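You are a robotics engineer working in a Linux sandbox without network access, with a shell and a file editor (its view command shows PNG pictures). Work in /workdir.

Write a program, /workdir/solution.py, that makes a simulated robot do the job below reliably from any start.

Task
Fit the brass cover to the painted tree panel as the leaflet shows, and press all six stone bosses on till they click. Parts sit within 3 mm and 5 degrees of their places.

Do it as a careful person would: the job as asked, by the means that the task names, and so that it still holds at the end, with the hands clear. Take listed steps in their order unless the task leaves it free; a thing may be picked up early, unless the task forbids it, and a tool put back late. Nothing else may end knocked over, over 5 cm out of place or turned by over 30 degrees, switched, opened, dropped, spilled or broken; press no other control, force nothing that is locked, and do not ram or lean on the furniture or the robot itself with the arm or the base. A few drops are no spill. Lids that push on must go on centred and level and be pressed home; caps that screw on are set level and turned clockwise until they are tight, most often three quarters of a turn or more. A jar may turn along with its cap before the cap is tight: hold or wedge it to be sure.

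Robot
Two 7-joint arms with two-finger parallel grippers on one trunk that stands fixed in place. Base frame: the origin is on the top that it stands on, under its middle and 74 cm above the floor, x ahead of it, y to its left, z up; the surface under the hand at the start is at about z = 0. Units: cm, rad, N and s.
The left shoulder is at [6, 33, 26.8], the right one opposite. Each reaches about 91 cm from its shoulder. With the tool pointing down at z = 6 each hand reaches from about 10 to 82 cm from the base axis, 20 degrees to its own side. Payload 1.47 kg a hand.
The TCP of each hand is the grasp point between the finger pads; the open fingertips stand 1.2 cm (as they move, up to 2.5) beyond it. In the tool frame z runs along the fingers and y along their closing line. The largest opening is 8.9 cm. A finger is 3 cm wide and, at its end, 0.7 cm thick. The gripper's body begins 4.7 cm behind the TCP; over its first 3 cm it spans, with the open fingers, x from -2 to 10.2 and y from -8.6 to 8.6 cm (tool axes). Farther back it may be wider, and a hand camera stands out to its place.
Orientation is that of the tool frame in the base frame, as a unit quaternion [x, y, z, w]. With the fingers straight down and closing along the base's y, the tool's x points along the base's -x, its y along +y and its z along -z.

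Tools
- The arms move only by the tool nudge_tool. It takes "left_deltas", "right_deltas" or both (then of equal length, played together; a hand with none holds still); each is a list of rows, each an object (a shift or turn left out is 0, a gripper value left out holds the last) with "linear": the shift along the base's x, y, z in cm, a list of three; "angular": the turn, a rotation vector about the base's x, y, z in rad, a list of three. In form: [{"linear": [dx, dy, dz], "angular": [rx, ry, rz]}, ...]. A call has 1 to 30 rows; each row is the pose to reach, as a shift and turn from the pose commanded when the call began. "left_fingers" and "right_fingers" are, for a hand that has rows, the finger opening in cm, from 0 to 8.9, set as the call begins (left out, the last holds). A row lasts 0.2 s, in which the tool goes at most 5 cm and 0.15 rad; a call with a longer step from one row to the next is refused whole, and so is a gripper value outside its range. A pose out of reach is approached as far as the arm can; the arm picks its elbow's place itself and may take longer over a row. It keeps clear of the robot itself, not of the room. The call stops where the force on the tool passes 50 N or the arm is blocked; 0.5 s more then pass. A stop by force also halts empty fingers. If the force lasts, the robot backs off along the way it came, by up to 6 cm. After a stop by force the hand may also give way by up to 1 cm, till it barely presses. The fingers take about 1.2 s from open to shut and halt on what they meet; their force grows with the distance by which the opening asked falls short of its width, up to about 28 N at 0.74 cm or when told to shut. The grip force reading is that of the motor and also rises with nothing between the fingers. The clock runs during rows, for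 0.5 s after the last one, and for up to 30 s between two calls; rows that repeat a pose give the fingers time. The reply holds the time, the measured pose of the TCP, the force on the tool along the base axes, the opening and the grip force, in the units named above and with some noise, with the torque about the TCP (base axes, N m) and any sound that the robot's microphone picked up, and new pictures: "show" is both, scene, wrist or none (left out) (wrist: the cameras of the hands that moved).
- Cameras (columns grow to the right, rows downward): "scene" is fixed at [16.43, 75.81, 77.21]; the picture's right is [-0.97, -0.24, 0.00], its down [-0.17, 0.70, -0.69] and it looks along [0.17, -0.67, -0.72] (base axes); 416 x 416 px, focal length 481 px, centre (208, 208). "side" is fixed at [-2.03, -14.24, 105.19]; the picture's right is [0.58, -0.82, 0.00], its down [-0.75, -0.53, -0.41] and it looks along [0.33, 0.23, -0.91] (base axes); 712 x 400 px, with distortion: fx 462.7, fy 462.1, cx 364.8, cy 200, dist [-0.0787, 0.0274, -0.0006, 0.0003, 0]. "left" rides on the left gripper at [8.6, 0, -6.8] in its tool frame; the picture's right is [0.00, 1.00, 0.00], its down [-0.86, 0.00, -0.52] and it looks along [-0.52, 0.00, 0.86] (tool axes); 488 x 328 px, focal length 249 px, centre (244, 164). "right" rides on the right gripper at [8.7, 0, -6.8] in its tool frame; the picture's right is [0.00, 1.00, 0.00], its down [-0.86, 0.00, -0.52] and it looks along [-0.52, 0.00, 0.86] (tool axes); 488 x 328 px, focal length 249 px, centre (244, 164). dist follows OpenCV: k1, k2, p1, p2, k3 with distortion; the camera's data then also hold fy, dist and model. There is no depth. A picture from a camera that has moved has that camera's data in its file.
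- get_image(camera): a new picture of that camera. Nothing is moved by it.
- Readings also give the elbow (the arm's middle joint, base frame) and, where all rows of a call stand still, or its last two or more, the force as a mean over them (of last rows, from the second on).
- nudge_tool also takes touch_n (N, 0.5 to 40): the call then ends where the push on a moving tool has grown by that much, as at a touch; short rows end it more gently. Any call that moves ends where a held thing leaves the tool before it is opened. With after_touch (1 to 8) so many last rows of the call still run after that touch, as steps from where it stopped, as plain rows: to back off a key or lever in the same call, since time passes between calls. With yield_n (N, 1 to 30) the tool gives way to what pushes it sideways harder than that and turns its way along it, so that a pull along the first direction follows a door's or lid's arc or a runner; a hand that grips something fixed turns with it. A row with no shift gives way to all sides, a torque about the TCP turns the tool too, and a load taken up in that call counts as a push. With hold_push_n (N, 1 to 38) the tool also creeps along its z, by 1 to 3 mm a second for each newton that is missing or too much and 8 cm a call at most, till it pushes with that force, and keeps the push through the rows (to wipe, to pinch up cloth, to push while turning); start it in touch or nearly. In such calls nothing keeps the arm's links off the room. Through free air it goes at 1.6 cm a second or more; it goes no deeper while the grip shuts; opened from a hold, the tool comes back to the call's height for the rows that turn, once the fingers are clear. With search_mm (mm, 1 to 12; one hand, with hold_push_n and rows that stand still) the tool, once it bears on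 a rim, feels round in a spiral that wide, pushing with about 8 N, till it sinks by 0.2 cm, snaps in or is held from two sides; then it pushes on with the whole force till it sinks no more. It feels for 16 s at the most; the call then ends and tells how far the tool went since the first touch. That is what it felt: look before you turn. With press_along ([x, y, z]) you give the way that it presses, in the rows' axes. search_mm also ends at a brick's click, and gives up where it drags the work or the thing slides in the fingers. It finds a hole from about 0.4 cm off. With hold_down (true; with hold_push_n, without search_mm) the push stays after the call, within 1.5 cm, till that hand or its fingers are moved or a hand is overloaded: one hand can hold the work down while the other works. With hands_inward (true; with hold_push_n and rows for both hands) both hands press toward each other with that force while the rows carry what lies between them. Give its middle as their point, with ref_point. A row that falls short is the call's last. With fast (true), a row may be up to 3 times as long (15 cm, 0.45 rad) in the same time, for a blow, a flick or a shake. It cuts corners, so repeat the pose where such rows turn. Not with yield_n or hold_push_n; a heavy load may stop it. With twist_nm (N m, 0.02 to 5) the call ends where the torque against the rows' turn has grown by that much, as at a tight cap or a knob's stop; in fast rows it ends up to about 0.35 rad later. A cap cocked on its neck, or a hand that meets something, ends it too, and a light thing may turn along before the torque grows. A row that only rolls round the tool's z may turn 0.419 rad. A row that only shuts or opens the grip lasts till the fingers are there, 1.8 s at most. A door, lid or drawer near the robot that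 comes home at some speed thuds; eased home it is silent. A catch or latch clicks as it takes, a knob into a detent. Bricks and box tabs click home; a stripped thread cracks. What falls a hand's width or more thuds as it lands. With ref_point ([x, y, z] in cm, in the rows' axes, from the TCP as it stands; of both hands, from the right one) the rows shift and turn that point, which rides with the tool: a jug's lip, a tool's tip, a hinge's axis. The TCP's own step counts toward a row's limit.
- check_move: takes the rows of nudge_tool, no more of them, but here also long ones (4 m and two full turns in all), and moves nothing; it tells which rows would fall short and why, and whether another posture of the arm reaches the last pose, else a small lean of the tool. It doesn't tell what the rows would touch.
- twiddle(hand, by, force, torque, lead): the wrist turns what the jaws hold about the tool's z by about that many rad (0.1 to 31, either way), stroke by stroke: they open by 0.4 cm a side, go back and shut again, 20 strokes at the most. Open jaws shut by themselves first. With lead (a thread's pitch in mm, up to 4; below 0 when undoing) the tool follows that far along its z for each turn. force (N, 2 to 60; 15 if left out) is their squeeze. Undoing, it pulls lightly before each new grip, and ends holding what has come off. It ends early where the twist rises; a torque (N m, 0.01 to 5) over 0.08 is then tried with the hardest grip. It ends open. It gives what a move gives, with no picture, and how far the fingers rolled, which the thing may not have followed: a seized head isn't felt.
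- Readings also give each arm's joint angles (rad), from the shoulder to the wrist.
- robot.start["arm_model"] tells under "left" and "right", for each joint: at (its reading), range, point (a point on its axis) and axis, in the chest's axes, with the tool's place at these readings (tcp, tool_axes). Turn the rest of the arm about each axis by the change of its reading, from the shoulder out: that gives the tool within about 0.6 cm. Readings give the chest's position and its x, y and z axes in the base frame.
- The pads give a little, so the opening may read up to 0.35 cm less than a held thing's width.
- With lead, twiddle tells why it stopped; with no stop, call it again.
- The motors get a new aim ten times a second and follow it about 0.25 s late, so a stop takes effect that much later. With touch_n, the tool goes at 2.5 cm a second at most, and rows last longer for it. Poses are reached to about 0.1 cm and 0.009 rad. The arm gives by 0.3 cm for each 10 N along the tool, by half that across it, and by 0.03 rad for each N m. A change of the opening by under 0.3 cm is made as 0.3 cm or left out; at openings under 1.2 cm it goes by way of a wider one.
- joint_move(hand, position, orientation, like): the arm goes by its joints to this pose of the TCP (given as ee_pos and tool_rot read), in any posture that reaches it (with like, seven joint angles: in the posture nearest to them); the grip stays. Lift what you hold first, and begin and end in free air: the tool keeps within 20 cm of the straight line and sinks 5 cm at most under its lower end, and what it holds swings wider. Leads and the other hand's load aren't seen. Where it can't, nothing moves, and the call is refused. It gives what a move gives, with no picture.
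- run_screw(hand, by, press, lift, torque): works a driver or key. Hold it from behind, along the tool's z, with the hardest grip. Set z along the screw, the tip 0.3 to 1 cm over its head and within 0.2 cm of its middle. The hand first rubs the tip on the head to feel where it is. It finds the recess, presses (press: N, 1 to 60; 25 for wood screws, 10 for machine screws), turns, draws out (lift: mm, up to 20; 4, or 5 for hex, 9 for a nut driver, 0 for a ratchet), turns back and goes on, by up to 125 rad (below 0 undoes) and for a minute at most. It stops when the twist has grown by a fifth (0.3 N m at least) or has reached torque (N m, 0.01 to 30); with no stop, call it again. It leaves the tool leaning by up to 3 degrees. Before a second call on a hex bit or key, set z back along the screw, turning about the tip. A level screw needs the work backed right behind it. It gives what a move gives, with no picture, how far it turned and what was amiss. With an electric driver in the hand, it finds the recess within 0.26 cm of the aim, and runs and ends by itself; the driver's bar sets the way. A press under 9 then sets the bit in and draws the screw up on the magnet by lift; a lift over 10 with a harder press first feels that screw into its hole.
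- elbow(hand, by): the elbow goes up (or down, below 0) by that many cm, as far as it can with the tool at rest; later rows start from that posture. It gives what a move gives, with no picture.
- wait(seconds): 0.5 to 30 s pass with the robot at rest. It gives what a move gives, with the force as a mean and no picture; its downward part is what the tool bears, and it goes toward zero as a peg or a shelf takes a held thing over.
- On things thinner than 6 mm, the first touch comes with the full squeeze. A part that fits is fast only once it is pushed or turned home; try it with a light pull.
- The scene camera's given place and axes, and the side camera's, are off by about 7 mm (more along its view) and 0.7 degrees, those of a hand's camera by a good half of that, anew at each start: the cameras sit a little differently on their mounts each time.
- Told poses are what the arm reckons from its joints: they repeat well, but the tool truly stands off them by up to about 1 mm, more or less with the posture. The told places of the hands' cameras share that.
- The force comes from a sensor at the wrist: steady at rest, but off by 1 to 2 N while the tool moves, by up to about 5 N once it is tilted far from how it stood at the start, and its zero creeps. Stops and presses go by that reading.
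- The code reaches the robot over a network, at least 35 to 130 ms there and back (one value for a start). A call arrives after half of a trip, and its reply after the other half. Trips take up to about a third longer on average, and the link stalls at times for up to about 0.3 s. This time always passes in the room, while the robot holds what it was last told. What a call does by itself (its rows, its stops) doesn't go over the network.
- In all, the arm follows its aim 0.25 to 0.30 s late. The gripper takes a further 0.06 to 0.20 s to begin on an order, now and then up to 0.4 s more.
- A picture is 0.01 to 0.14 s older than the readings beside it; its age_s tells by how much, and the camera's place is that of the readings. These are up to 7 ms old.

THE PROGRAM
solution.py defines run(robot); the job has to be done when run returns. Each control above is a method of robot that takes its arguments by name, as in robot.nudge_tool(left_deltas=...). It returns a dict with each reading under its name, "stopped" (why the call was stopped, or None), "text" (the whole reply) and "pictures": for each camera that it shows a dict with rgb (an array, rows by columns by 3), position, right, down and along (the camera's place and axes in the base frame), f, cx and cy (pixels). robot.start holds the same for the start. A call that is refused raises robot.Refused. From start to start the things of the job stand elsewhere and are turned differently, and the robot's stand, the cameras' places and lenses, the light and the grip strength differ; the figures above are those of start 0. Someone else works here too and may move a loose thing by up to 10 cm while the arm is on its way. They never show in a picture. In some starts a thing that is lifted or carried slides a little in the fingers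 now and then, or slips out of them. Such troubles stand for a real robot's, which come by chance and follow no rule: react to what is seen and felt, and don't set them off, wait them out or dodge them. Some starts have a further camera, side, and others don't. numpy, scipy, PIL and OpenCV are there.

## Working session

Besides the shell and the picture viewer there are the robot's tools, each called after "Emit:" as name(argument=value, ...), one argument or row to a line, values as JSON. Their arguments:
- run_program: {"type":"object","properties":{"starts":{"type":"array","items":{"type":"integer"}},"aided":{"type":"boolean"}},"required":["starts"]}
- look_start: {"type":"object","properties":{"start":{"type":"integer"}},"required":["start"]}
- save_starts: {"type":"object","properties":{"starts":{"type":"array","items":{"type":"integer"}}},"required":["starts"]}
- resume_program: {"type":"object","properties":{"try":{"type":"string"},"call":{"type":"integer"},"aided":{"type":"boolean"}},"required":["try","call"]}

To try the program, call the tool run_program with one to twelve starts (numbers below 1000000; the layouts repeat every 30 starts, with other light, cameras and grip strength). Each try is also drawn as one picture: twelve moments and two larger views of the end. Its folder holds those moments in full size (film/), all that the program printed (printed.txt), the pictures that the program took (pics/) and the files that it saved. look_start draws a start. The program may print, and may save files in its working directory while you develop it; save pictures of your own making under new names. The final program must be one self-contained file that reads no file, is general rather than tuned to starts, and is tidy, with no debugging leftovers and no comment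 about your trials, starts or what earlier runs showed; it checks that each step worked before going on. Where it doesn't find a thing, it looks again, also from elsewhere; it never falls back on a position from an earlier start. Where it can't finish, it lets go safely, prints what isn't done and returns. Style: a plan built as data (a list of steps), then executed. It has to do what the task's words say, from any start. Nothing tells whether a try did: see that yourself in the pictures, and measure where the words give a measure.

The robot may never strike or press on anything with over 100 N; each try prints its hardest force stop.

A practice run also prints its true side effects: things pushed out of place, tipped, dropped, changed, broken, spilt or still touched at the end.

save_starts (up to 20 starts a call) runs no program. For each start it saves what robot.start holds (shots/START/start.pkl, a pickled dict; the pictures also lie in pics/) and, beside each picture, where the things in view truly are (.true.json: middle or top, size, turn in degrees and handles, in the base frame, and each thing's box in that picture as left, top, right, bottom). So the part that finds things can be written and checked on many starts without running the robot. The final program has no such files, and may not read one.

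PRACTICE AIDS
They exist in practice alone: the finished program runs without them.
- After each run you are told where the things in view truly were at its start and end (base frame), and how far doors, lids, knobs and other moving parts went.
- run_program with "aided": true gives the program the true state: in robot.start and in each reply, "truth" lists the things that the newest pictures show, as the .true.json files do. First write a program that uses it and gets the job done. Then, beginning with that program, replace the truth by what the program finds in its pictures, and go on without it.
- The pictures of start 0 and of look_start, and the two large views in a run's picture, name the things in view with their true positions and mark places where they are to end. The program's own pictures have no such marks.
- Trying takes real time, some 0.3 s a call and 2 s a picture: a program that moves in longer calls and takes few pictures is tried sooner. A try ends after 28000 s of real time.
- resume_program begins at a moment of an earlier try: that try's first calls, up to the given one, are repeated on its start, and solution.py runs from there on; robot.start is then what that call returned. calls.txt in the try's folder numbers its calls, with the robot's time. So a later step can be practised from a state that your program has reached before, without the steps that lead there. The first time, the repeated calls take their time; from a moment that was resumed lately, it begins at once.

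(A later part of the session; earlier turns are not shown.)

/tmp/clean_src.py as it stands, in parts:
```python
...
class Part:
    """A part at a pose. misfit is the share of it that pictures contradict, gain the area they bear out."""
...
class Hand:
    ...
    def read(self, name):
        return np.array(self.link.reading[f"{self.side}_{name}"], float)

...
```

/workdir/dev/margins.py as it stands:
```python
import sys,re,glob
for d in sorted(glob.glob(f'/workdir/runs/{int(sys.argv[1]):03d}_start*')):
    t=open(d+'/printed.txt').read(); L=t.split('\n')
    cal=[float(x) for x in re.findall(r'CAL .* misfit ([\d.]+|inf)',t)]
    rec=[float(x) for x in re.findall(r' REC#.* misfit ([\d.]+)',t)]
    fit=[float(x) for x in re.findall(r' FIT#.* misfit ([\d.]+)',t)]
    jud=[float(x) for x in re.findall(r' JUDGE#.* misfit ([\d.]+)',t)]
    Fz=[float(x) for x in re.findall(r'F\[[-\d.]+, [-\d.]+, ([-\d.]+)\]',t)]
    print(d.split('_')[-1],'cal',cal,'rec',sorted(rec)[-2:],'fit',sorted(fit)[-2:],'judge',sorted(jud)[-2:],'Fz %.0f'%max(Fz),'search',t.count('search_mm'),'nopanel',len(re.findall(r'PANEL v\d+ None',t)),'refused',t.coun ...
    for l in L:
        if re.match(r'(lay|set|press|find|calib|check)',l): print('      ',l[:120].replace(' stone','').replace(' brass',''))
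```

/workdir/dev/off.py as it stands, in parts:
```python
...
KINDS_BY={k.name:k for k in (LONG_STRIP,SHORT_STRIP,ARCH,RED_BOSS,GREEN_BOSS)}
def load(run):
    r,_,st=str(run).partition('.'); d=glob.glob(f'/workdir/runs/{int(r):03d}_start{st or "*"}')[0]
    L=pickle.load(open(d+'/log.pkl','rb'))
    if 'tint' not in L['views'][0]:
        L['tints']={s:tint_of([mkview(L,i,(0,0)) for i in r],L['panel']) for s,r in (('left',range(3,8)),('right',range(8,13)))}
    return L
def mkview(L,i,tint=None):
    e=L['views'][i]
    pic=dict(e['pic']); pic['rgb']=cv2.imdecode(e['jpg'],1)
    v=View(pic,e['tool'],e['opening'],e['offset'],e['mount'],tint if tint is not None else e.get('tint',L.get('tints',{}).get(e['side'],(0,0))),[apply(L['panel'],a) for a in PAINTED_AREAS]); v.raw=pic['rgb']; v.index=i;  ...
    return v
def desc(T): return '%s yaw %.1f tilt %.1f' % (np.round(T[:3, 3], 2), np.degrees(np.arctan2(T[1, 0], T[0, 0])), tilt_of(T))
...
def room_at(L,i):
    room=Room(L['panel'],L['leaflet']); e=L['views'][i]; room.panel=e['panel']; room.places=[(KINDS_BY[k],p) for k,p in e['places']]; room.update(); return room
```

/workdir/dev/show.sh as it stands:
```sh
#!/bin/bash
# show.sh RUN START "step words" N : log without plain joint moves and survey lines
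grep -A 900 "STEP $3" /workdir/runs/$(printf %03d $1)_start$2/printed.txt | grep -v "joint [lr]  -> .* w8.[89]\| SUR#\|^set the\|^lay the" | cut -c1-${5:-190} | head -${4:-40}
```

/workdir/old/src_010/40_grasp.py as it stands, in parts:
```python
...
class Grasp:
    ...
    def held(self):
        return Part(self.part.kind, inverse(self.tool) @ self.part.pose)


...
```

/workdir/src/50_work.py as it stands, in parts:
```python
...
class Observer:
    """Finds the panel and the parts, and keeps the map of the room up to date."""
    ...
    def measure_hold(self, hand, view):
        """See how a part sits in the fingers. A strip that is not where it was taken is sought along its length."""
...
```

```bash
cd /workdir && python3 dev/margins.py 27; dev/show.sh 27 57 "lay the right" 24
```

```text
start57 cal [0.142, 0.186] rec [0.084, 0.089] fit [0.149, 1.0] judge [0.11, 0.136] Fz 24 search 3 nopanel 3 refused 0 picks 18 | ['The cover is fitted.']
       lay the left long strip: the fingers did not close on the long strip
       lay the top short strip: the short strip slipped out of the fingers
start608 cal [0.09, 0.167] rec [0.057, 0.063] fit [0.103, 0.105] judge [0.088, 0.094] Fz 33 search 0 nopanel 3 refused 0 picks 14 | ['The cover is fitted.']
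       lay the top short strip: the fingers met something on the way to the short strip
start609 cal [0.188, 0.153] rec [0.062, 0.115] fit [0.098, 1.0] judge [0.108, 0.119] Fz 31 search 1 nopanel 3 refused 0 picks 16 | ['The cover is fitted.']
       set the top right red boss: the fingers did not close on the red boss
       set the right green boss: the green boss slipped out of the fingers
start612 cal [0.143, 0.162] rec [0.051, 0.058] fit [1.0, 1.0] judge [0.097, 0.111] Fz 33 search 3 nopanel 4 refused 0 picks 14 | ['The cover is fitted.']
start613 cal [0.126, 0.15] rec [0.118, 0.121] fit [0.289, 1.0] judge [0.103, 0.117] Fz 25 search 1 nopanel 2 refused 0 picks 17 | ['The cover is fitted.']
start614 cal [0.121, 0.252] rec [0.075, 0.078] fit [0.109, 0.118] judge [0.149, 0.174] Fz 34 search 2 nopanel 4 refused 0 picks 16 | ['The cover is fitted.']
       lay the top short strip: the short strip slipped out of the fingers
       set the bottom right red boss: the red boss slipped out of the fingers
start616 cal [0.123, 0.192] rec [0.055, 0.061] fit [1.0, 1.0] judge [0.122, 0.13] Fz 24 search 2 nopanel 4 refused 0 picks 18 | ['The cover is fitted.']
start617 cal [0.117, 0.149] rec [0.048, 0.055] fit [0.078, 1.0] judge [0.085, 0.108] Fz 32 search 3 nopanel 3 refused 0 picks 16 | ['The cover is fitted.']
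       lay the bottom short strip: the short strip does not go down on its pins
       lay the arch: the arch slipped out of the fingers
STEP lay the right long strip t45
 REC#11 long brass strip v30 [37.88  6.98  1.8 ] yaw -0.0 tilt 0.0 misfit 0.012 gain 1.17 TRUE None 
PICK left long brass strip tool [39.68  6.98  4.03] yaw -0.0 tilt 180.0 held [-1.8  -0.    2.23] yaw 0.0 tilt 180.0 open 4.2 cost 0.4
   .74 t126 nudge l {'left_fingers': 4.2} -> [33.36, -1.37, 18.98] F[0.3, 0.2, -0.1] w4.18 
   .75 t128 joint l  -> [39.71, 7.05, 10.15] F[-0.3, 0.3, 0.0] w4.18 
 FIT#12 long brass strip [32] [37.99  7.    1.8 ] yaw 0.1 tilt 0.0 moved [0.11 0.02 0.  ] [0.  0.  0.1] misfit 0.004 gain 0.97
   .77 t129 nudge l  -> [39.75, 6.97, 6.65] F[0.1, 0.1, 0.2] w4.18 
   .78 t131 nudge l {'touch_n': 6} -> [39.76, 6.96, 3.96] F[0.0, 0.1, 0.4] w4.18 
   .79 t132 nudge l {'left_fingers': 0.0} -> [39.76, 6.95, 3.96] F[-0.3, 1.0, 2.3] w2.41 
   .80 t134 nudge l  -> [39.78, 6.99, 6.54] F[-0.2, 0.4, -0.6] w2.41 
   .81 t135 nudge l  -> [39.8, 6.95, 10.78] F[-0.3, 0.3, -0.7] w2.41 
 FIT#13 long brass strip [33] [37.96  6.94  8.6 ] yaw 0.4 tilt 0.2 moved [-0.06  0.01 -0.03] [-0.  -0.1 -0. ] misfit 0.019 gain 0.95
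 HOLD long brass strip v33 () changed [-0.06 -0.01  0.03] tilt 0.2 ERR(tool) None 
   .83 t138 joint l  -> [38.96, -5.02, 11.29] F[-0.1, 0.1, -0.9] w2.41 
   .84 t140 joint l  -> [34.07, -16.92, 10.82] F[0.1, 0.3, -0.7] w2.41 
 HOVER long brass strip v34 ERR(tool) None 
 PANEL v34 [35.86 -9.99  0.  ] yaw 0.1 tilt 0.0
   .86 t141 nudge l  -> [34.03, -16.84, 9.47] F[-0.4, 0.0, -0.3] w2.41 
   .87 t142 nudge l  -> [34.04, -16.97, 8.81] F[-0.2, 0.2, -0.6] w2.41 
   .88 t148 nudge l {'touch_n': 7} -> [34.08, -16.95, 6.33] F[-0.1, 0.6, 0.5] w2.41 stopped in row 25 (left hand): the force on the tool changed by as muc
 DEPTH True [ 0.05 -0.06 -0.05]
   .89 t149 nudge l {'left_fingers': 3.2} -> [34.11, -16.82, 6.36] F[0.1, 0.1, -0.1] w3.20 
   .90 t151 nudge l  -> [34.02, -16.83, 8.89] F[0.3, 0.1, 0.0] w3.20 
   .91 t152 nudge l  -> [34.06, -16.81, 12.82] F[-0.1, 0.0, -0.2] w3.20 
```

```bash
cd /workdir && cat > /tmp/a.py <<'E'
exec(open('dev/off.py').read())
import types
L=load('26.57'); i=33; e=L['views'][i]
o=Observer.__new__(Observer); o.room=room_at(L,i); o.sighted=[]
h=types.SimpleNamespace(tool=e['tool'],held=Part(KINDS_BY[e['held'][0]],e['held'][1]))
print('before',desc(h.held.pose)); o.measure_hold(h,mkview(L,i)); print('after',desc(h.held.pose))
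E
python3 /tmp/a.py; dev/show.sh 27 617 "lay the bottom short" 75; echo; dev/show.sh 27 608 "lay the top short" 16; grep -B3 -A3 "misfit 0.289" runs/027_start613/printed.txt | cut -c1-190
```

```text
before [-1.82  0.    2.33] yaw -0.0 tilt 180.0
after [-8.87  0.08  2.36] yaw -0.2 tilt 179.9
STEP lay the bottom short strip t215
   .143 t217 nudge r {'right_fingers': 8.9} -> [44.91, 5.02, 12.88] F[-0.1, -0.2, -0.2] w8.84 
 FREE ('[ 35.67 -10.38   4.03] yaw 160.0 tilt 180.0', '[30.5 -8.5  1.8] yaw 160.0 tilt 0.0') 0.8
PICK right short brass strip tool [23.14 -6.14  4.03] yaw 3.1 tilt 180.0 held [3.5  0.   2.23] yaw 0.0 tilt 180.0 open 4.2 cost 6.4
   .152 t232 nudge r {'right_fingers': 4.2} -> [36.09, -6.05, 19.01] F[-0.1, -0.1, -0.2] w4.22 
   .153 t235 joint r  -> [23.16, -6.16, 10.23] F[-0.1, -0.1, 0.0] w4.22 
 FIT#24 short brass strip [53] [26.86 -5.99  1.8 ] yaw 3.3 tilt 0.0 moved [ 0.22 -0.05  0.  ] [0.  0.  0.1] misfit 0.039 gain 0.92
   .155 t236 nudge r  -> [23.36, -6.26, 6.51] F[-0.2, 0.0, -0.1] w4.22 
   .156 t238 nudge r {'touch_n': 6} -> [23.29, -6.25, 4.05] F[-1.1, 0.3, 0.1] w4.22 
   .157 t240 nudge r {'right_fingers': 0.0} -> [23.32, -6.2, 4.09] F[-1.4, 0.4, 1.0] w2.41 
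   .158 t241 nudge r  -> [23.4, -6.22, 6.58] F[0.1, -0.1, -1.0] w2.41 
   .159 t242 nudge r  -> [23.36, -6.21, 10.76] F[-0.2, 0.0, -0.8] w2.41 
 FIT#25 short brass strip [54] [26.92 -6.01  8.53] yaw 4.1 tilt 0.1 moved [ 0.03 -0.04  0.08] [ 0.  -0.3  0.9] misfit 0.006 gain 0.76
 HOLD short brass strip v54 () changed [ 0.03  0.04 -0.08] tilt 0.1 ERR(tool) None 
   .161 t245 joint r  -> [27.0, 1.4, 10.79] F[-0.1, -0.1, -0.9] w2.41 
 HOVER short brass strip v55 ERR(tool) None 
 PANEL v55 [36.    5.01  0.  ] yaw 0.2 tilt 0.0
   .163 t246 nudge r  -> [27.01, 1.41, 9.56] F[-0.1, -0.2, -0.4] w2.41 
   .164 t247 nudge r  -> [27.02, 1.39, 8.93] F[0.0, -0.1, -0.6] w2.41 
   .165 t250 nudge r {'touch_n': 7} -> [27.11, 1.38, 8.06] F[-0.7, -0.1, 1.0] w2.41 stopped in row 12 (right hand): the force on the tool changed by as mu
   .166 t254 nudge r {'search_mm': 4, 'hold_push_n': 10} -> [27.09, 1.64, 7.0] F[-0.2, 0.3, 1.3] w2.41 the right tool went since the first touch: [-0.01, 0.24, -1.01] | stopped in row 3 (rig
   .167 t256 nudge r {'touch_n': 7} -> [27.09, 1.64, 7.0] F[-0.2, 0.1, 0.9] w2.41 stopped in row 4 (right hand): the force on the tool changed by as muc
 DEPTH False [0.06 0.27 0.57]
SETBACK the short brass strip does not go down on its pins
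   .168 t257 nudge r  -> [27.09, 1.58, 11.52] F[-0.2, -0.1, -0.6] w2.41 
 FREE ('[33.85 -9.76  4.04] yaw 160.0 tilt 180.0', '[30.5  -8.5   1.83] yaw 160.9 tilt 0.3') 1.4
   .169 t261 joint r  -> [33.88, -9.78, 10.04] F[-0.2, -0.2, -0.6] w2.41 
   .170 t262 nudge r  -> [33.79, -9.81, 6.52] F[-0.2, -0.2, -0.6] w2.41 
   .171 t266 nudge r {'touch_n': 3} -> [33.87, -9.75, 4.12] F[-0.1, -0.1, 0.0] w2.41 stopped in row 10 (right hand): the force on the tool changed by as mu
   .172 t267 nudge r {'right_fingers': 3.2} -> [33.87, -9.76, 4.11] F[-0.1, -0.1, 0.1] w3.20 
   .173 t268 nudge r  -> [33.95, -9.78, 6.65] F[-0.2, -0.3, -0.2] w3.20 
   .174 t270 nudge r  -> [33.89, -9.77, 11.61] F[-0.3, -0.2, -0.3] w3.20 
   .175 t272 nudge r {'right_fingers': 8.9} -> [33.9, -9.76, 11.6] F[-0.3, -0.1, -0.2] w8.88 
 REC#26 short brass strip v56 [30.75 -8.63  1.8 ] yaw 160.4 tilt 0.0 misfit 0.010 gain 1.12 TRUE None 
PICK right short brass strip tool [30.75 -8.63  4.03] yaw -19.6 tilt 180.0 held [-0.    0.    2.23] yaw 180.0 tilt 180.0 open 4.2 cost 0.6
   .180 t278 nudge r {'right_fingers': 4.2} -> [37.54, -2.12, 19.1] F[-0.1, -0.3, 0.0] w4.19 
   .181 t280 joint r  -> [34.38, -5.17, 14.51] F[-0.2, 0.0, 0.1] w4.19 
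   .182 t282 joint r  -> [30.74, -8.66, 10.18] F[-0.2, -0.1, 0.0] w4.19 
 FIT#27 short brass strip [58] [30.8  -8.72  1.8 ] yaw 160.2 tilt 0.0 moved [-0.07  0.06  0.  ] [ 0.   0.  -0.3] misfit 0.024 gain 1.02
   .184 t284 nudge r  -> [30.83, -8.74, 6.54] F[-0.2, -0.2, 0.1] w4.19 
   .185 t286 nudge r {'touch_n': 6} -> [30.8, -8.77, 4.05] F[-0.2, -0.2, 0.1] w4.19 
   .186 t287 nudge r {'right_fingers': 0.0} -> [30.79, -8.79, 4.05] F[0.0, 0.0, 0.0] w2.41 
   .187 t288 nudge r  -> [30.75, -8.78, 6.6] F[-0.1, -0.1, -0.6] w2.41 
   .188 t290 nudge r  -> [30.85, -8.77, 10.75] F[-0.2, -0.2, -0.6] w2.41 
 FIT#28 short brass strip [59] [30.79 -8.76  8.5 ] yaw 159.7 tilt 0.2 moved [0.03 0.04 0.  ] [ 0.   0.3 -0.2] misfit 0.003 gain 0.96
 HOLD short brass strip v59 () changed [-0.03  0.04 -0.  ] tilt 0.2 ERR(tool) None 
   .190 t292 joint r  -> [27.06, 4.95, 10.8] F[-0.3, -0.1, -0.6] w2.41 
 HOVER short brass strip v60 ERR(tool) None 
 PANEL v60 [36.01  4.97  0.  ] yaw 0.4 tilt 0.0
   .192 t294 nudge r  -> [27.09, 4.95, 9.57] F[0.0, 0.2, -0.4] w2.41 
   .193 t295 nudge r  -> [27.11, 5.03, 8.99] F[-0.2, -0.1, -0.7] w2.41 
   .194 t299 nudge r {'touch_n': 7} -> [27.09, 4.92, 7.22] F[-0.2, -0.1, -0.6] w2.41 stopped in row 19 (right hand): the force on the tool changed by as mu
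   .195 t316 nudge r {'search_mm': 4, 'hold_push_n': 10} -> [27.15, 4.56, 6.63] F[7.7, -4.4, 8.4] w2.41 the right tool went since the first touch: [0.05, -0.44, -0.48]
   .196 t318 nudge r {'touch_n': 7} -> [27.15, 4.56, 6.63] F[-0.1, -0.7, 0.0] w2.41 stopped in row 5 (right hand): the force on the tool changed by as muc
 DEPTH True [ 0.07 -0.38  0.18]
   .197 t319 nudge r {'right_fingers': 3.2} -> [27.15, 4.57, 6.62] F[-0.1, -0.2, -0.3] w3.20 
   .198 t321 nudge r  -> [27.12, 4.52, 9.11] F[-0.3, -0.2, -0.2] w3.20 
   .199 t322 nudge r  -> [27.13, 4.48, 13.11] F[-0.2, -0.2, -0.4] w3.20 
 PANEL v61 [36.1   4.75  0.  ] yaw 0.9 tilt 0.0
 JUDGE#29 short brass strip [61] misfit 0.012 gain 1.02
STEP set the top left red stone boss t322
   .201 t324 nudge r {'right_fingers': 8.9} -> [27.14, 4.5, 13.15] F[-0.2, -0.2, -0.3] w8.88 
   .222 t350 nudge l {'left_fingers': 8.9} -> [34.27, 56.8, 41.92] F[-0.3, -0.2, 0.0] w8.84 
 REC#37 red stone boss v80 [29.74 43.62  1.85] yaw 0.0 tilt 0.0 misfit 0.033 gain 1.65 TRUE None 
PICK left red stone boss tool [29.74 43.62  4.08] yaw 30.0 tilt 180.0 held [-0.    0.    2.23] yaw 30.0 tilt 180.0 open 4.1 cost 1.4
   .247 t392 nudge l {'left_fingers': 4.1} -> [26.78, 38.48, 13.03] F[-0.5, -0.2, 0.0] w4.12 
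   .248 t393 joint l  -> [29.83, 43.63, 10.23] F[-0.4, -0.4, 0.0] w4.12 
 FIT#38 red stone boss [83] [29.72 43.61  1.85] yaw 0.0 tilt 0.0 moved [-0.02 -0.02  0.  ] [0. 0. 0.] misfit 0.023 gain 1.39
   .250 t395 nudge l  -> [29.63, 43.57, 6.55] F[-0.4, -0.3, 0.2] w4.12 
   .251 t397 nudge l {'touch_n': 6} -> [29.7, 43.6, 4.16] F[-0.4, -0.4, 0.0] w4.12 
   .252 t398 nudge l {'left_fingers': 0.0} -> [29.7, 43.6, 4.16] F[-0.5, 0.0, 0.4] w2.28 
   .253 t399 nudge l  -> [29.74, 43.6, 6.64] F[-0.3, -0.3, -0.4] w2.28 
   .254 t401 nudge l  -> [29.72, 43.62, 10.85] F[-0.3, -0.3, -0.3] w2.28 
 FIT#39 red stone boss [84] [29.8  43.62  8.52] yaw 0.0 tilt 0.1 moved [ 0.06 -0.01 -0.02] [ 0. -0. -0.] misfit 0.032 gain 1.24
 HOLD red stone boss v84 () changed [0.05 0.04 0.02] tilt 0.1 ERR(tool) None 

STEP lay the top short strip t176
   .116 t179 joint l  -> [46.75, 32.16, 27.14] F[0.1, -0.3, 0.0] w3.19 
   .117 t181 joint l  -> [34.3, 56.83, 42.07] F[0.4, -0.1, -0.1] w3.19 
 REC#19 short brass strip v42 [ 48.14 -30.33   1.8 ] yaw 84.7 tilt 0.0 misfit 0.015 gain 1.19 TRUE None 
PICK right short brass strip tool [ 48.14 -30.33   4.03] yaw 84.7 tilt 180.0 held [0.   0.   2.23] yaw 0.0 tilt 180.0 open 4.2 cost 0.2
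   .123 t188 nudge r {'right_fingers': 4.2} -> [55.88, -35.66, 18.97] F[-0.4, -0.2, -0.1] w4.15 
   .124 t190 joint r  -> [48.13, -30.39, 10.2] F[-0.4, -0.3, 0.3] w4.15 
 FIT#20 short brass strip [44] [ 48.17 -30.36   1.8 ] yaw 84.6 tilt 0.0 moved [-0.03 -0.03  0.  ] [ 0.   0.  -0.1] misfit 0.008 gain 1.05
   .126 t192 nudge r  -> [48.12, -30.33, 6.58] F[-0.3, -0.2, 0.3] w4.15 
   .127 t194 nudge r {'touch_n': 6} -> [48.23, -30.41, 4.4] F[0.5, -0.4, 2.0] w4.15 stopped in row 7 (right hand): the force on the tool changed by as muc
SETBACK the fingers met something on the way to the short brass strip
   .128 t195 nudge r {'right_fingers': 4.95} -> [48.11, -30.39, 4.43] F[-0.5, -0.9, 2.4] w4.96 
   .129 t197 nudge r  -> [48.08, -30.37, 11.45] F[-0.3, -0.2, -0.1] w4.96 
   .130 t199 nudge r {'right_fingers': 8.9} -> [48.09, -30.37, 11.47] F[-0.3, 0.0, 0.0] w8.87 
   .150 t225 nudge l {'left_fingers': 8.9} -> [34.34, 56.8, 42.02] F[0.2, -0.2, -0.2] w8.87 
 REC#30 short brass strip v62 [ 46.33 -22.1    1.8 ] yaw 82.1 tilt 0.0 misfit 0.013 gain 1.23 TRUE None 
   .436 t641 nudge l {'left_fingers': 0.0} -> [18.27, 7.43, 3.35] F[0.2, 0.3, 0.0] w1.89 
   .437 t642 nudge l  -> [18.28, 7.42, 5.87] F[0.4, 0.4, 0.0] w1.89 
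   .438 t644 nudge l  -> [19.07, 7.51, 11.49] F[0.4, 0.4, 0.3] w1.89 
 FIT#63 green stone boss [114] [19.74  7.57  8.96] yaw -32.3 tilt 135.7 moved [ 0.18 -0.08  0.03] [-0.  -0.1  0. ] misfit 0.289 gain 0.24
 HOLD green stone boss v114 () changed [0. 0. 0.] tilt 135.8 ERR(tool) None 
 FREE ('[27.37  8.5   4.15] yaw -160.0 tilt 120.0', '[26.    8.    2.19] yaw -77.1 tilt 85.8') 23.6
   .440 t647 joint l  -> [24.43, 1.51, 14.14] F[0.4, 1.0, 0.4] w1.89 
```

View /workdir/runs/027_start617/film.png

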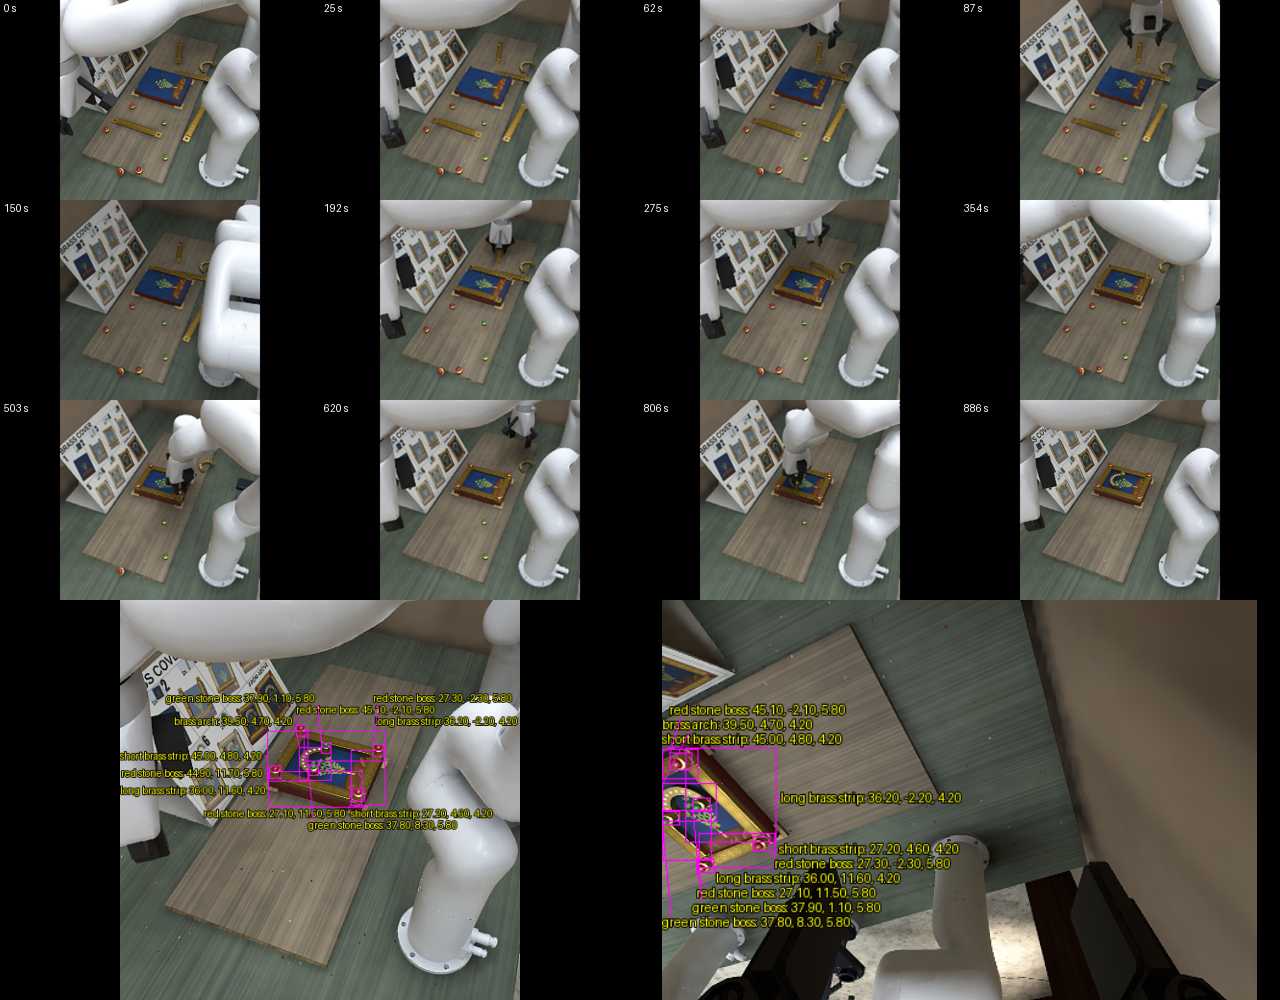

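Emit:
run_program(
  starts=[618,619,620,621,622,623,624,626],
)

```text
start 618: the program ran to its end; ended at 901 s after 558 calls; force stops 0; side effects: none; picture: runs/028_start618/film.png
truly, at the start (base frame, cm): long brass strip middle [32.9, 12.0, 1.8], turned 0.0 degrees; long brass strip middle [32.9, 18.5, 1.8], turned 0.0 degrees; short brass strip middle [41.9, -29.5, 1.8], turned -90.0 degrees; short brass strip middle [35.4, -31.9, 1.8], turned -75.0 degrees; brass arch middle [21.9, -33.8, 1.8], turned -116.0 degrees; red stone boss middle [25.9, 31.6, 2.2], turned -32.0 degrees; red stone boss middle [47.1, 26.8, 1.0], turned 85.0 degrees; red stone boss middle [16.8, 11.7, 2.2], turned 130.0 degrees; red stone boss middle [19.9, 18.0, 2.2], turned -4.0 degrees; green stone boss middle [45.6, 22.2, 2.2], turned 17.0 degrees; green stone boss middle [35.0, 29.1, 2.2], turned 79.0 degrees; painted tree panel middle [30.9, -5.0, 3.5], turned -90.0 degrees; brass cover leaflet middle [56.9, -5.0, 13.3], turned -90.0 degrees; brass cover work board middle [30.9, -5.0, 1.0], turned -90.0 degrees
truly, at the end (base frame, cm): long brass strip middle [30.9, -11.9, 4.2], turned -180.0 degrees; long brass strip middle [30.8, 1.9, 4.2], turned -180.0 degrees; short brass strip middle [39.7, -4.9, 4.2], turned -90.0 degrees; short brass strip middle [21.9, -5.1, 4.2], turned 90.0 degrees; brass arch middle [34.2, -4.9, 4.2], turned -90.0 degrees; red stone boss middle [21.9, 1.9, 5.8], turned -52.0 degrees; red stone boss middle [39.7, 2.0, 5.8], turned 36.0 degrees; red stone boss middle [39.7, -11.8, 5.8], turned 130.0 degrees; red stone boss middle [21.9, -11.9, 5.8], turned -35.0 degrees; green stone boss middle [32.6, -1.4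, 5.8], turned 47.0 degrees; green stone boss middle [32.6, -8.6, 5.8], turned 34.0 degrees

start 619: the program ran to its end; ended at 917 s after 593 calls; force stops 0; side effects: none; picture: runs/028_start619/film.png
truly, at the start (base frame, cm): long brass strip middle [38.9, 25.9, 1.8], turned -2.0 degrees; long brass strip middle [19.5, 31.6, 1.6], turned -62.0 degrees; short brass strip middle [46.9, -24.5, 1.8], turned -90.0 degrees; short brass strip middle [40.2, -20.6, 1.8], turned 84.0 degrees; brass arch middle [24.2, -16.8, 1.8], turned -170.0 degrees; red stone boss middle [28.1, 11.5, 2.2], turned -51.0 degrees; red stone boss middle [34.2, 17.9, 2.2], turned 151.0 degrees; red stone boss middle [47.2, 35.0, 2.2], turned -15.0 degrees; red stone boss middle [19.5, 16.0, 1.0], turned -74.0 degrees; green stone boss middle [48.3, 41.1, 1.0], turned -156.0 degrees; green stone boss middle [40.5, 36.4, 2.2], turned -176.0 degrees; brass cover leaflet middle [61.9, 0.0, 13.3], turned -90.0 degrees; painted tree panel middle [35.9, 0.0, 3.5], turned -90.0 degrees; brass cover work board middle [35.9, 0.0, 1.0], turned -90.0 degrees
truly, at the end (base frame, cm): long brass strip middle [36.0, -6.9, 4.2], turned -180.0 degrees; long brass strip middle [35.9, 7.0, 4.2], turned 0.0 degrees; short brass strip middle [44.9, 0.1, 4.2], turned -90.0 degrees; short brass strip middle [27.1, 0.2, 4.2], turned 90.0 degrees; brass arch middle [39.4, 0.1, 4.2], turned -90.0 degrees; red stone boss middle [27.1, 7.0, 5.8], turned -6.0 degrees; red stone boss middle [44.9, -6.8, 5.8], turned 136.0 degrees; red stone boss middle [44.9, 7.0, 5.8], turned -60.0 degrees; red stone boss middle [27.1, -6.8, 5.8], turned 45.0 degrees; green stone boss middle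 [37.8, 3.7, 5.8], turned 69.0 degrees; green stone boss middle [37.8, -3.5, 5.8], turned 139.0 degrees

start 620: the program ran to its end; ended at 942 s after 622 calls; force stops 0; side effects: none; picture: runs/028_start620/film.png
truly, at the start (base frame, cm): long brass strip middle [32.3, 28.3, 1.8], turned -6.0 degrees; long brass strip middle [46.6, 34.6, 1.8], turned 4.0 degrees; short brass strip middle [46.3, -29.9, 1.8], turned 79.0 degrees; short brass strip middle [37.1, -23.6, 1.8], turned -90.0 degrees; brass arch middle [20.6, -22.6, 1.6], turned 9.0 degrees; red stone boss middle [25.0, 22.1, 2.2], turned 36.0 degrees; red stone boss middle [56.0, 27.9, 1.1], turned 115.0 degrees; red stone boss middle [33.3, 41.4, 1.4], turned 111.0 degrees; red stone boss middle [29.2, 12.8, 2.2], turned 163.0 degrees; green stone boss middle [21.5, 6.8, 2.2], turned 156.0 degrees; green stone boss middle [21.1, 15.6, 2.2], turned 98.0 degrees; painted tree panel middle [35.9, 0.0, 3.5], turned -90.0 degrees; brass cover work board middle [35.9, 0.0, 1.0], turned -90.0 degrees; brass cover leaflet middle [61.9, 0.0, 13.3], turned -90.0 degrees
truly, at the end (base frame, cm): long brass strip middle [35.8, -6.9, 4.2], turned 180.0 degrees; long brass strip middle [35.8, 6.9, 4.2], turned -180.0 degrees; short brass strip middle [44.8, 0.0, 4.2], turned 90.0 degrees; short brass strip middle [26.9, 0.0, 4.2], turned -90.0 degrees; brass arch middle [39.2, 0.0, 4.2], turned -90.0 degrees; red stone boss middle [44.7, 6.9, 5.8], turned -20.0 degrees; red stone boss middle [26.9, -6.9, 5.8], turned 174.0 degrees; red stone boss middle [26.9, 6.9, 5.8], turned 154.0 degrees; red stone boss middle [44.7, -6.9, 5.8], turned -145.0 degrees; green stone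 boss middle [37.6, -3.6, 5.8], turned 112.0 degrees; green stone boss middle [37.6, 3.6, 5.8], turned 83.0 degrees

start 621: the program ran to its end; ended at 959 s after 630 calls; force stops 0; side effects: none; picture: runs/028_start621/film.png
truly, at the start (base frame, cm): long brass strip middle [20.3, 34.3, 1.8], turned 84.0 degrees; long brass strip middle [24.5, 15.1, 1.8], turned -27.0 degrees; short brass strip middle [46.8, -33.6, 1.6], turned -137.0 degrees; short brass strip middle [35.9, -29.5, 1.8], turned -90.0 degrees; brass arch middle [24.3, -31.7, 1.8], turned -65.0 degrees; red stone boss middle [45.5, 23.2, 2.2], turned -139.0 degrees; red stone boss middle [40.3, 16.5, 2.2], turned -164.0 degrees; red stone boss middle [41.8, 32.0, 2.2], turned 147.0 degrees; red stone boss middle [16.8, 1.0, 2.2], turned 65.0 degrees; green stone boss middle [47.2, 18.8, 1.0], turned -140.0 degrees; green stone boss middle [27.1, 29.8, 2.2], turned 167.0 degrees; painted tree panel middle [30.9, -5.0, 3.5], turned -90.0 degrees; brass cover leaflet middle [56.9, -5.0, 13.3], turned -90.0 degrees; brass cover work board middle [30.9, -5.0, 1.0], turned -90.0 degrees
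truly, at the end (base frame, cm): long brass strip middle [30.9, 1.9, 4.2], turned 180.0 degrees; long brass strip middle [30.9, -11.8, 4.2], turned -180.0 degrees; short brass strip middle [22.0, -5.0, 4.2], turned 90.0 degrees; short brass strip middle [39.9, -4.9, 4.2], turned -90.0 degrees; brass arch middle [34.3, -5.0, 4.2], turned -90.0 degrees; red stone boss middle [22.0, 1.9, 5.8], turned -169.0 degrees; red stone boss middle [39.9, -11.8, 5.8], turned -164.0 degrees; red stone boss middle [39.8, 2.0, 5.8], turned 103.0 degrees; red stone boss middle [22.1, -11.9, 5.8], turned -57.0 degrees; green stone boss middle [32.7, -8.5, 5.8], turned -135.0 degrees; green stone boss middle [32.7, -1.3, 5.8], turned 122.0 degrees

start 622: the program ran to its end; ended at 918 s after 614 calls; force stops 0; side effects: none; picture: runs/028_start622/film.png
truly, at the start (base frame, cm): long brass strip middle [44.2, -0.1, 1.8], turned -93.0 degrees; long brass strip middle [32.9, 23.5, 1.8], turned 0.0 degrees; short brass strip middle [42.1, -20.4, 1.8], turned -86.0 degrees; short brass strip middle [31.1, -17.8, 1.8], turned -79.0 degrees; brass arch middle [16.5, -25.2, 1.8], turned -88.0 degrees; red stone boss middle [36.2, 36.5, 2.2], turned -177.0 degrees; red stone boss middle [18.9, 23.8, 2.2], turned 50.0 degrees; red stone boss middle [28.6, 35.0, 2.2], turned -123.0 degrees; red stone boss middle [18.4, 29.6, 2.2], turned 23.0 degrees; green stone boss middle [31.0, 13.2, 2.2], turned 128.0 degrees; green stone boss middle [47.0, 25.3, 1.0], turned -127.0 degrees; brass cover leaflet middle [56.9, 0.0, 13.3], turned -90.0 degrees; painted tree panel middle [30.9, 0.0, 3.5], turned -90.0 degrees; brass cover work board middle [30.9, 0.0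, 1.0], turned -90.0 degrees
truly, at the end (base frame, cm): long brass strip middle [31.0, -6.8, 4.2], turned 0.0 degrees; long brass strip middle [30.9, 7.0, 4.2], turned -180.0 degrees; short brass strip middle [39.9, 0.1, 4.2], turned -90.0 degrees; short brass strip middle [22.0, 0.1, 4.2], turned -90.0 degrees; brass arch middle [34.5, 0.1, 4.2], turned -90.0 degrees; red stone boss middle [22.0, -6.8, 5.8], turned 94.0 degrees; red stone boss middle [22.0, 7.0, 5.8], turned 35.0 degrees; red stone boss middle [39.8, 7.0, 5.8], turned -153.0 degrees; red stone boss middle [39.8, -6.8, 5.8], turned -53.0 degrees; green stone boss middle [32.7, -3.5, 5.8], turned 113.0 degrees; green stone boss middle [32.7, 3.7, 5.8], turned -6.0 degrees

start 623: the program ran to its end; ended at 837 s after 531 calls; force stops 0; side effects: none; picture: runs/028_start623/film.png
truly, at the start (base frame, cm): long brass strip middle [39.1, 15.5, 1.8], turned 178.0 degrees; long brass strip middle [40.3, 25.6, 1.8], turned 17.0 degrees; short brass strip middle [45.0, -33.9, 1.8], turned -93.0 degrees; short brass strip middle [36.6, -20.3, 1.8], turned 65.0 degrees; brass arch middle [22.5, -19.0, 1.8], turned -98.0 degrees; red stone boss middle [36.2, 45.0, 1.1], turned -8.0 degrees; red stone boss middle [41.0, 11.6, 2.2], turned 177.0 degrees; red stone boss middle [26.7, 34.5, 2.2], turned -47.0 degrees; red stone boss middle [32.0, 36.1, 2.2], turned 18.0 degrees; green stone boss middle [53.6, 40.5, 0.9], turned -51.0 degrees; green stone boss middle [46.5, 38.3, 2.2], turned 119.0 degrees; painted tree panel middle [35.9, 0.0, 3.5], turned -90.0 degrees; brass cover work board middle [35.9, 0.0, 1.0], turned -90.0 degrees; brass cover leaflet middle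 [61.9, 0.0, 13.3], turned -90.0 degrees
truly, at the end (base frame, cm): long brass strip middle [36.0, 6.9, 4.2], turned -180.0 degrees; long brass strip middle [35.9, -6.9, 4.2], turned 180.0 degrees; short brass strip middle [44.8, 0.1, 4.2], turned -90.0 degrees; short brass strip middle [27.0, 0.0, 4.2], turned 90.0 degrees; brass arch middle [39.3, 0.0, 4.2], turned -90.0 degrees; red stone boss middle [26.9, -6.8, 5.8], turned -156.0 degrees; red stone boss middle [44.8, 6.9, 5.8], turned -154.0 degrees; red stone boss middle [27.0, 7.0, 5.8], turned -98.0 degrees; red stone boss middle [44.7, -6.9, 5.8], turned -27.0 degrees; green stone boss middle [37.7, -3.6, 5.8], turned 84.0 degrees; green stone boss middle [37.7, 3.6, 5.8], turned 74.0 degrees

start 624: the program ran to its end; ended at 1052 s after 664 calls; force stops 0; side effects: none; picture: runs/028_start624/film.png
truly, at the start (base frame, cm): long brass strip middle [37.9, 7.0, 1.8], turned 0.0 degrees; long brass strip middle [37.9, 13.5, 1.8], turned 0.0 degrees; short brass strip middle [51.9, -38.1, 1.6], turned -24.0 degrees; short brass strip middle [36.4, -41.0, 1.8], turned -90.0 degrees; brass arch middle [27.4, -23.7, 1.8], turned -13.0 degrees; red stone boss middle [36.6, 25.1, 2.2], turned -21.0 degrees; red stone boss middle [18.6, 8.6, 1.1], turned -93.0 degrees; red stone boss middle [44.0, 20.5, 2.2], turned -3.0 degrees; red stone boss middle [21.5, -10.3, 2.2], turned -119.0 degrees; green stone boss middle [24.3, 23.4, 2.2], turned -105.0 degrees; green stone boss middle [50.6, 20.1, 2.2], turned 137.0 degrees; painted tree panel middle [35.9, -10.0, 3.5], turned -90.0 degrees; brass cover work board middle [35.9, -10.0, 1.0], turned -90.0 degrees; brass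 cover leaflet middle [61.9, -10.0, 13.3], turned -90.0 degrees
truly, at the end (base frame, cm): long brass strip middle [36.0, -16.9, 4.2], turned 0.0 degrees; long brass strip middle [35.9, -3.1, 4.2], turned -180.0 degrees; short brass strip middle [27.1, -10.0, 4.2], turned 90.0 degrees; short brass strip middle [44.9, -9.9, 4.2], turned 90.0 degrees; brass arch middle [39.4, -10.0, 4.2], turned -91.0 degrees; red stone boss middle [44.9, -16.8, 5.8], turned -65.0 degrees; red stone boss middle [27.1, -16.9, 5.8], turned -40.0 degrees; red stone boss middle [44.8, -3.0, 5.8], turned -17.0 degrees; red stone boss middle [27.0, -3.1, 5.8], turned -75.0 degrees; green stone boss middle [37.7, -6.4, 5.8], turned -134.0 degrees; green stone boss middle [37.8, -13.6, 5.8], turned 92.0 degrees

start 626: the program ran to its end; ended at 696 s after 453 calls; force stops 0; side effects: none; picture: runs/028_start626/film.png
truly, at the start (base frame, cm): long brass strip middle [30.6, 26.0, 1.8], turned -166.0 degrees; long brass strip middle [37.9, 13.5, 1.8], turned 0.0 degrees; short brass strip middle [48.0, -42.9, 1.8], turned 72.0 degrees; short brass strip middle [40.9, -34.5, 1.8], turned -90.0 degrees; brass arch middle [25.8, -31.1, 1.8], turned -46.0 degrees; red stone boss middle [26.7, 1.4, 2.2], turned 55.0 degrees; red stone boss middle [52.2, 27.6, 1.0], turned -78.0 degrees; red stone boss middle [30.6, 18.5, 2.2], turned -106.0 degrees; red stone boss middle [19.7, 15.2, 1.4], turned 89.0 degrees; green stone boss middle [48.4, 22.7, 2.2], turned 115.0 degrees; green stone boss middle [19.9, 8.2, 1.0], turned 2.0 degrees; painted tree panel middle [35.9, -10.0, 3.5], turned -90.0 degrees; brass cover work board middle [35.9, -10.0, 1.0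], turned -90.0 degrees; brass cover leaflet middle [61.9, -10.0, 13.3], turned -90.0 degrees
truly, at the end (base frame, cm): long brass strip middle [35.9, -3.1, 4.2], turned 0.0 degrees; long brass strip middle [36.0, -16.9, 4.2], turned -180.0 degrees; short brass strip middle [27.1, -10.1, 4.2], turned 91.0 degrees; short brass strip middle [44.9, -9.9, 4.2], turned 90.0 degrees; brass arch middle [39.4, -10.1, 4.2], turned -90.0 degrees; red stone boss middle [44.9, -16.9, 5.8], turned 100.0 degrees; red stone boss middle [27.0, -3.2, 5.8], turned -139.0 degrees; red stone boss middle [44.8, -3.1, 5.8], turned -121.0 degrees; red stone boss middle [27.1, -17.0, 5.8], turned 66.0 degrees; green stone boss middle [37.7, -13.6, 5.8], turned 70.0 degrees; green stone boss middle [37.7, -6.4, 5.8], turned -42.0 degrees
```

```bash
cd /workdir && python3 dev/margins.py 28
```

```text
start618 cal [0.211, 0.133] rec [0.095, 0.099] fit [0.117, 0.136] judge [0.105, 0.115] Fz 31 search 4 nopanel 4 refused 0 picks 14 | ['The cover is fitted.']
       lay the left long strip: the long strip slipped out of the fingers
       set the bottom left red boss: the red boss slipped out of the fingers
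start619 cal [0.115, 0.191] rec [0.06, 0.098] fit [0.07, 0.08] judge [0.106, 0.11] Fz 33 search 2 nopanel 3 refused 0 picks 16 | ['The cover is fitted.']
       set the top right red boss: the red boss slipped out of the fingers
       set the top right red boss: the red boss slipped out of the fingers
start620 cal [0.17, 0.189] rec [0.065, 0.082] fit [0.092, 0.153] judge [0.104, 0.107] Fz 32 search 3 nopanel 4 refused 0 picks 17 | ['The cover is fitted.']
       lay the left long strip: the long strip slipped out of the fingers
       set the top right red boss: the red boss slipped out of the fingers
start621 cal [0.159, 0.192] rec [0.063, 0.089] fit [0.079, 0.09] judge [0.079, 0.118] Fz 23 search 1 nopanel 4 refused 0 picks 17 | ['The cover is fitted.']
       lay the left long strip: the long strip slipped out of the fingers
       set the bottom right red boss: the red boss does not go down on its pins
start622 cal [0.157, 0.202] rec [0.057, 0.132] fit [0.065, 1.0] judge [0.09, 0.116] Fz 33 search 1 nopanel 3 refused 0 picks 18 | ['The cover is fitted.']
       lay the right long strip: the fingers did not close on the long strip
start623 cal [0.19, 0.195] rec [0.05, 0.062] fit [1.0, 1.256] judge [0.093, 0.098] Fz 34 search 1 nopanel 3 refused 0 picks 15 | ['The cover is fitted.']
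       set the bottom left red boss: the red boss is no longer where it was
start624 cal [0.115, 0.199] rec [0.067, 0.332] fit [0.124, 0.13] judge [0.106, 0.147] Fz 31 search 1 nopanel 4 refused 0 picks 17 | ['The cover is fitted.']
       lay the right long strip: the fingers met something on the way to the long strip
       lay the right long strip: the long strip does not go down on its pins
       lay the right long strip: the long strip slipped out of the fingers
       lay the top short strip: the short strip slipped out of the fingers
start626 cal [0.14, 0.163] rec [0.072, 0.103] fit [0.078, 0.11] judge [0.103, 0.106] Fz 33 search 1 nopanel 3 refused 0 picks 13 | ['The cover is fitted.']
```

```bash
cd /workdir && grep -B16 -A8 "SETBACK the red stone boss does not go down" runs/028_start621/printed.txt | cut -c1-200; echo ------; grep -B18 -A10 "SETBACK the long brass strip does not go down" runs/028_start624/printed.txt | cut -c1-200
```

```text
   .383 t606 nudge l  -> [16.86, 0.94, 6.64] F[-0.3, -0.3, 0.0] w4.10 
   .384 t608 nudge l {'touch_n': 6} -> [16.95, 1.01, 4.07] F[-0.3, 0.2, 0.0] w4.10 
   .385 t609 nudge l {'left_fingers': 0.0} -> [16.95, 1.02, 4.06] F[-0.2, 0.1, 0.3] w2.27 
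   .386 t610 nudge l  -> [16.98, 0.99, 6.59] F[-0.4, -0.3, 0.0] w2.27 
   .387 t612 nudge l  -> [16.79, 0.97, 10.92] F[-0.3, -0.5, -0.3] w2.27 
 FIT#59 red stone boss [108] [16.89  0.94  8.7 ] yaw 0.2 tilt 0.1 moved [ 0.15 -0.02 -0.01] [-0.  0.  0.] misfit 0.036 gain 0.98
 HOLD red stone boss v108 () changed [0.15 0.02 0.01] tilt 0.1 ERR(tool) None 
   .389 t614 joint l  -> [22.05, -11.92, 10.91] F[0.0, 0.0, -0.4] w2.27 
 HOVER red stone boss v109 ERR(tool) None 
 PANEL v109 [30.85 -5.06  0.  ] yaw 0.5 tilt 0.0
   .391 t615 nudge l  -> [21.96, -11.95, 9.54] F[-0.1, -0.2, -0.2] w2.27 
   .392 t616 nudge l  -> [22.09, -11.91, 8.95] F[-0.1, 0.1, 0.7] w2.27 
   .393 t618 nudge l {'touch_n': 7} -> [22.06, -11.93, 8.95] F[0.0, -0.2, 0.9] w2.27 stopped in row 4 (left hand): the force on the tool changed by as much
   .394 t622 nudge l {'search_mm': 4, 'hold_push_n': 10} -> [22.12, -12.02, 8.25] F[-0.7, -0.1, 2.2] w2.27 the left tool went since the first touch: [0.05, -0.05, -0.72] | stopped in row 3 (left hand)
   .395 t623 nudge l {'touch_n': 7} -> [22.13, -12.06, 8.25] F[-0.3, 0.2, 1.5] w2.27 stopped in row 4 (left hand): the force on the tool changed by as much
 DEPTH False [ 0.12 -0.13  0.58]
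SETBACK the red stone boss does not go down on its pins
set the bottom right red stone boss: the red stone boss does not go down on its pins
   .396 t624 nudge l  -> [22.15, -12.05, 11.53] F[-0.3, -0.2, -0.1] w2.27 
 FREE ('[ 33.51 -17.4    4.07] yaw -80.0 tilt 180.0', '[ 33.5  -17.5    1.85] yaw -80.0 tilt 0.0') 1.2
   .397 t626 joint l  -> [33.55, -17.45, 10.03] F[-0.2, -0.2, -0.2] w2.27 
   .398 t627 nudge l  -> [33.45, -17.37, 6.66] F[-0.1, -0.2, -0.1] w2.27 
   .399 t630 nudge l {'touch_n': 3} -> [33.51, -17.43, 4.48] F[-0.3, 0.1, 0.7] w2.27 stopped in row 11 (left hand): the force on the tool changed by as muc
   .400 t631 nudge l {'left_fingers': 3.1} -> [33.5, -17.32, 4.47] F[0.0, -0.5, 0.1] w3.10 
   .401 t633 nudge l  -> [33.51, -17.38, 7.0] F[-0.3, -0.3, 0.1] w3.10 
------
   .127 t219 joint l  -> [26.57, 10.04, 10.18] F[0.7, -0.4, -0.6] w4.23 
 FIT#26 long brass strip [54] [32.22 10.04  1.8 ] yaw 0.4 tilt 0.0 moved [ 0.11 -0.04  0.  ] [ 0.  0. -0.] misfit 0.001 gain 0.64
   .129 t221 nudge l  -> [26.73, 9.99, 6.58] F[0.9, -0.1, -0.9] w4.23 
   .130 t223 nudge l {'touch_n': 6} -> [26.75, 9.97, 4.13] F[0.7, -0.1, 2.2] w4.23 
   .131 t224 nudge l {'left_fingers': 0.0} -> [26.84, 9.91, 4.26] F[2.2, -1.0, 2.6] w2.42 
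   .132 t225 nudge l  -> [26.71, 10.04, 6.5] F[0.9, 0.1, -1.5] w2.42 
   .133 t227 nudge l  -> [26.74, 9.98, 10.87] F[1.0, 0.0, -1.5] w2.42 
 FIT#27 long brass strip [55] [32.41 10.24  8.61] yaw 4.4 tilt 0.6 moved [0.29 0.18 0.19] [ 0.1 -0.4  3.7] misfit 0.124 gain 0.49
 HOLD long brass strip v55 () changed [ 0.29 -0.18 -0.19] tilt 0.6 ERR(tool) None 
   .135 t229 joint l  -> [30.24, -16.67, 10.86] F[0.8, 0.1, -1.5] w2.42 
 HOVER long brass strip v56 ERR(tool) None 
 PANEL v56 [35.97 -9.97  0.  ] yaw 0.1 tilt 0.0
   .137 t230 nudge l  -> [30.35, -16.68, 9.64] F[1.1, 0.0, -1.5] w2.42 
   .138 t231 nudge l  -> [30.34, -16.63, 8.92] F[0.8, -0.1, -1.8] w2.42 
   .139 t233 nudge l {'touch_n': 7} -> [30.38, -16.68, 8.73] F[1.4, -0.1, -0.2] w2.42 stopped in row 7 (left hand): the force on the tool changed by as much
   .140 t241 nudge l {'search_mm': 4, 'hold_push_n': 10} -> [30.5, -16.96, 7.13] F[0.4, 0.0, -0.2] w2.42 the left tool went since the first touch: [0.11, -0.23, -1.6] | stopped in row 3 (left hand): i
   .141 t242 nudge l {'touch_n': 7} -> [30.51, -17.0, 7.13] F[1.2, -0.4, -0.8] w2.42 stopped in row 4 (left hand): the force on the tool changed by as much
 DEPTH False [ 0.18 -0.31  0.63]
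SETBACK the long brass strip does not go down on its pins
lay the right long strip: the long brass strip does not go down on its pins
   .142 t244 nudge l  -> [30.44, -17.01, 11.5] F[0.8, 0.2, -1.6] w2.42 
 FREE ('[27.83  3.32  4.13] yaw -0.0 tilt 180.0', '[33.5   3.5   1.86] yaw 3.7 tilt 0.4') 2.6
   .143 t248 joint l  -> [27.81, 3.22, 10.06] F[1.0, -0.2, -1.7] w2.42 
   .144 t249 nudge l  -> [27.83, 3.34, 6.7] F[0.9, 0.3, -0.7] w0.00 stopped in row 3 (left hand): the held thing left the tool; the comman
SETBACK the long brass strip slipped out of the fingers
lay the right long strip: the long brass strip slipped out of the fingers
   .145 t251 nudge l {'left_fingers': 0.8} -> [27.87, 3.46, 6.72] F[0.9, 0.2, -0.7] w0.80 
   .146 t253 nudge l  -> [27.84, 3.51, 11.53] F[1.2, 0.0, -0.9] w0.80 
   .147 t255 nudge l {'left_fingers': 8.9} -> [27.84, 3.51, 11.5] F[1.1, 0.2, -0.9] w8.89 
```

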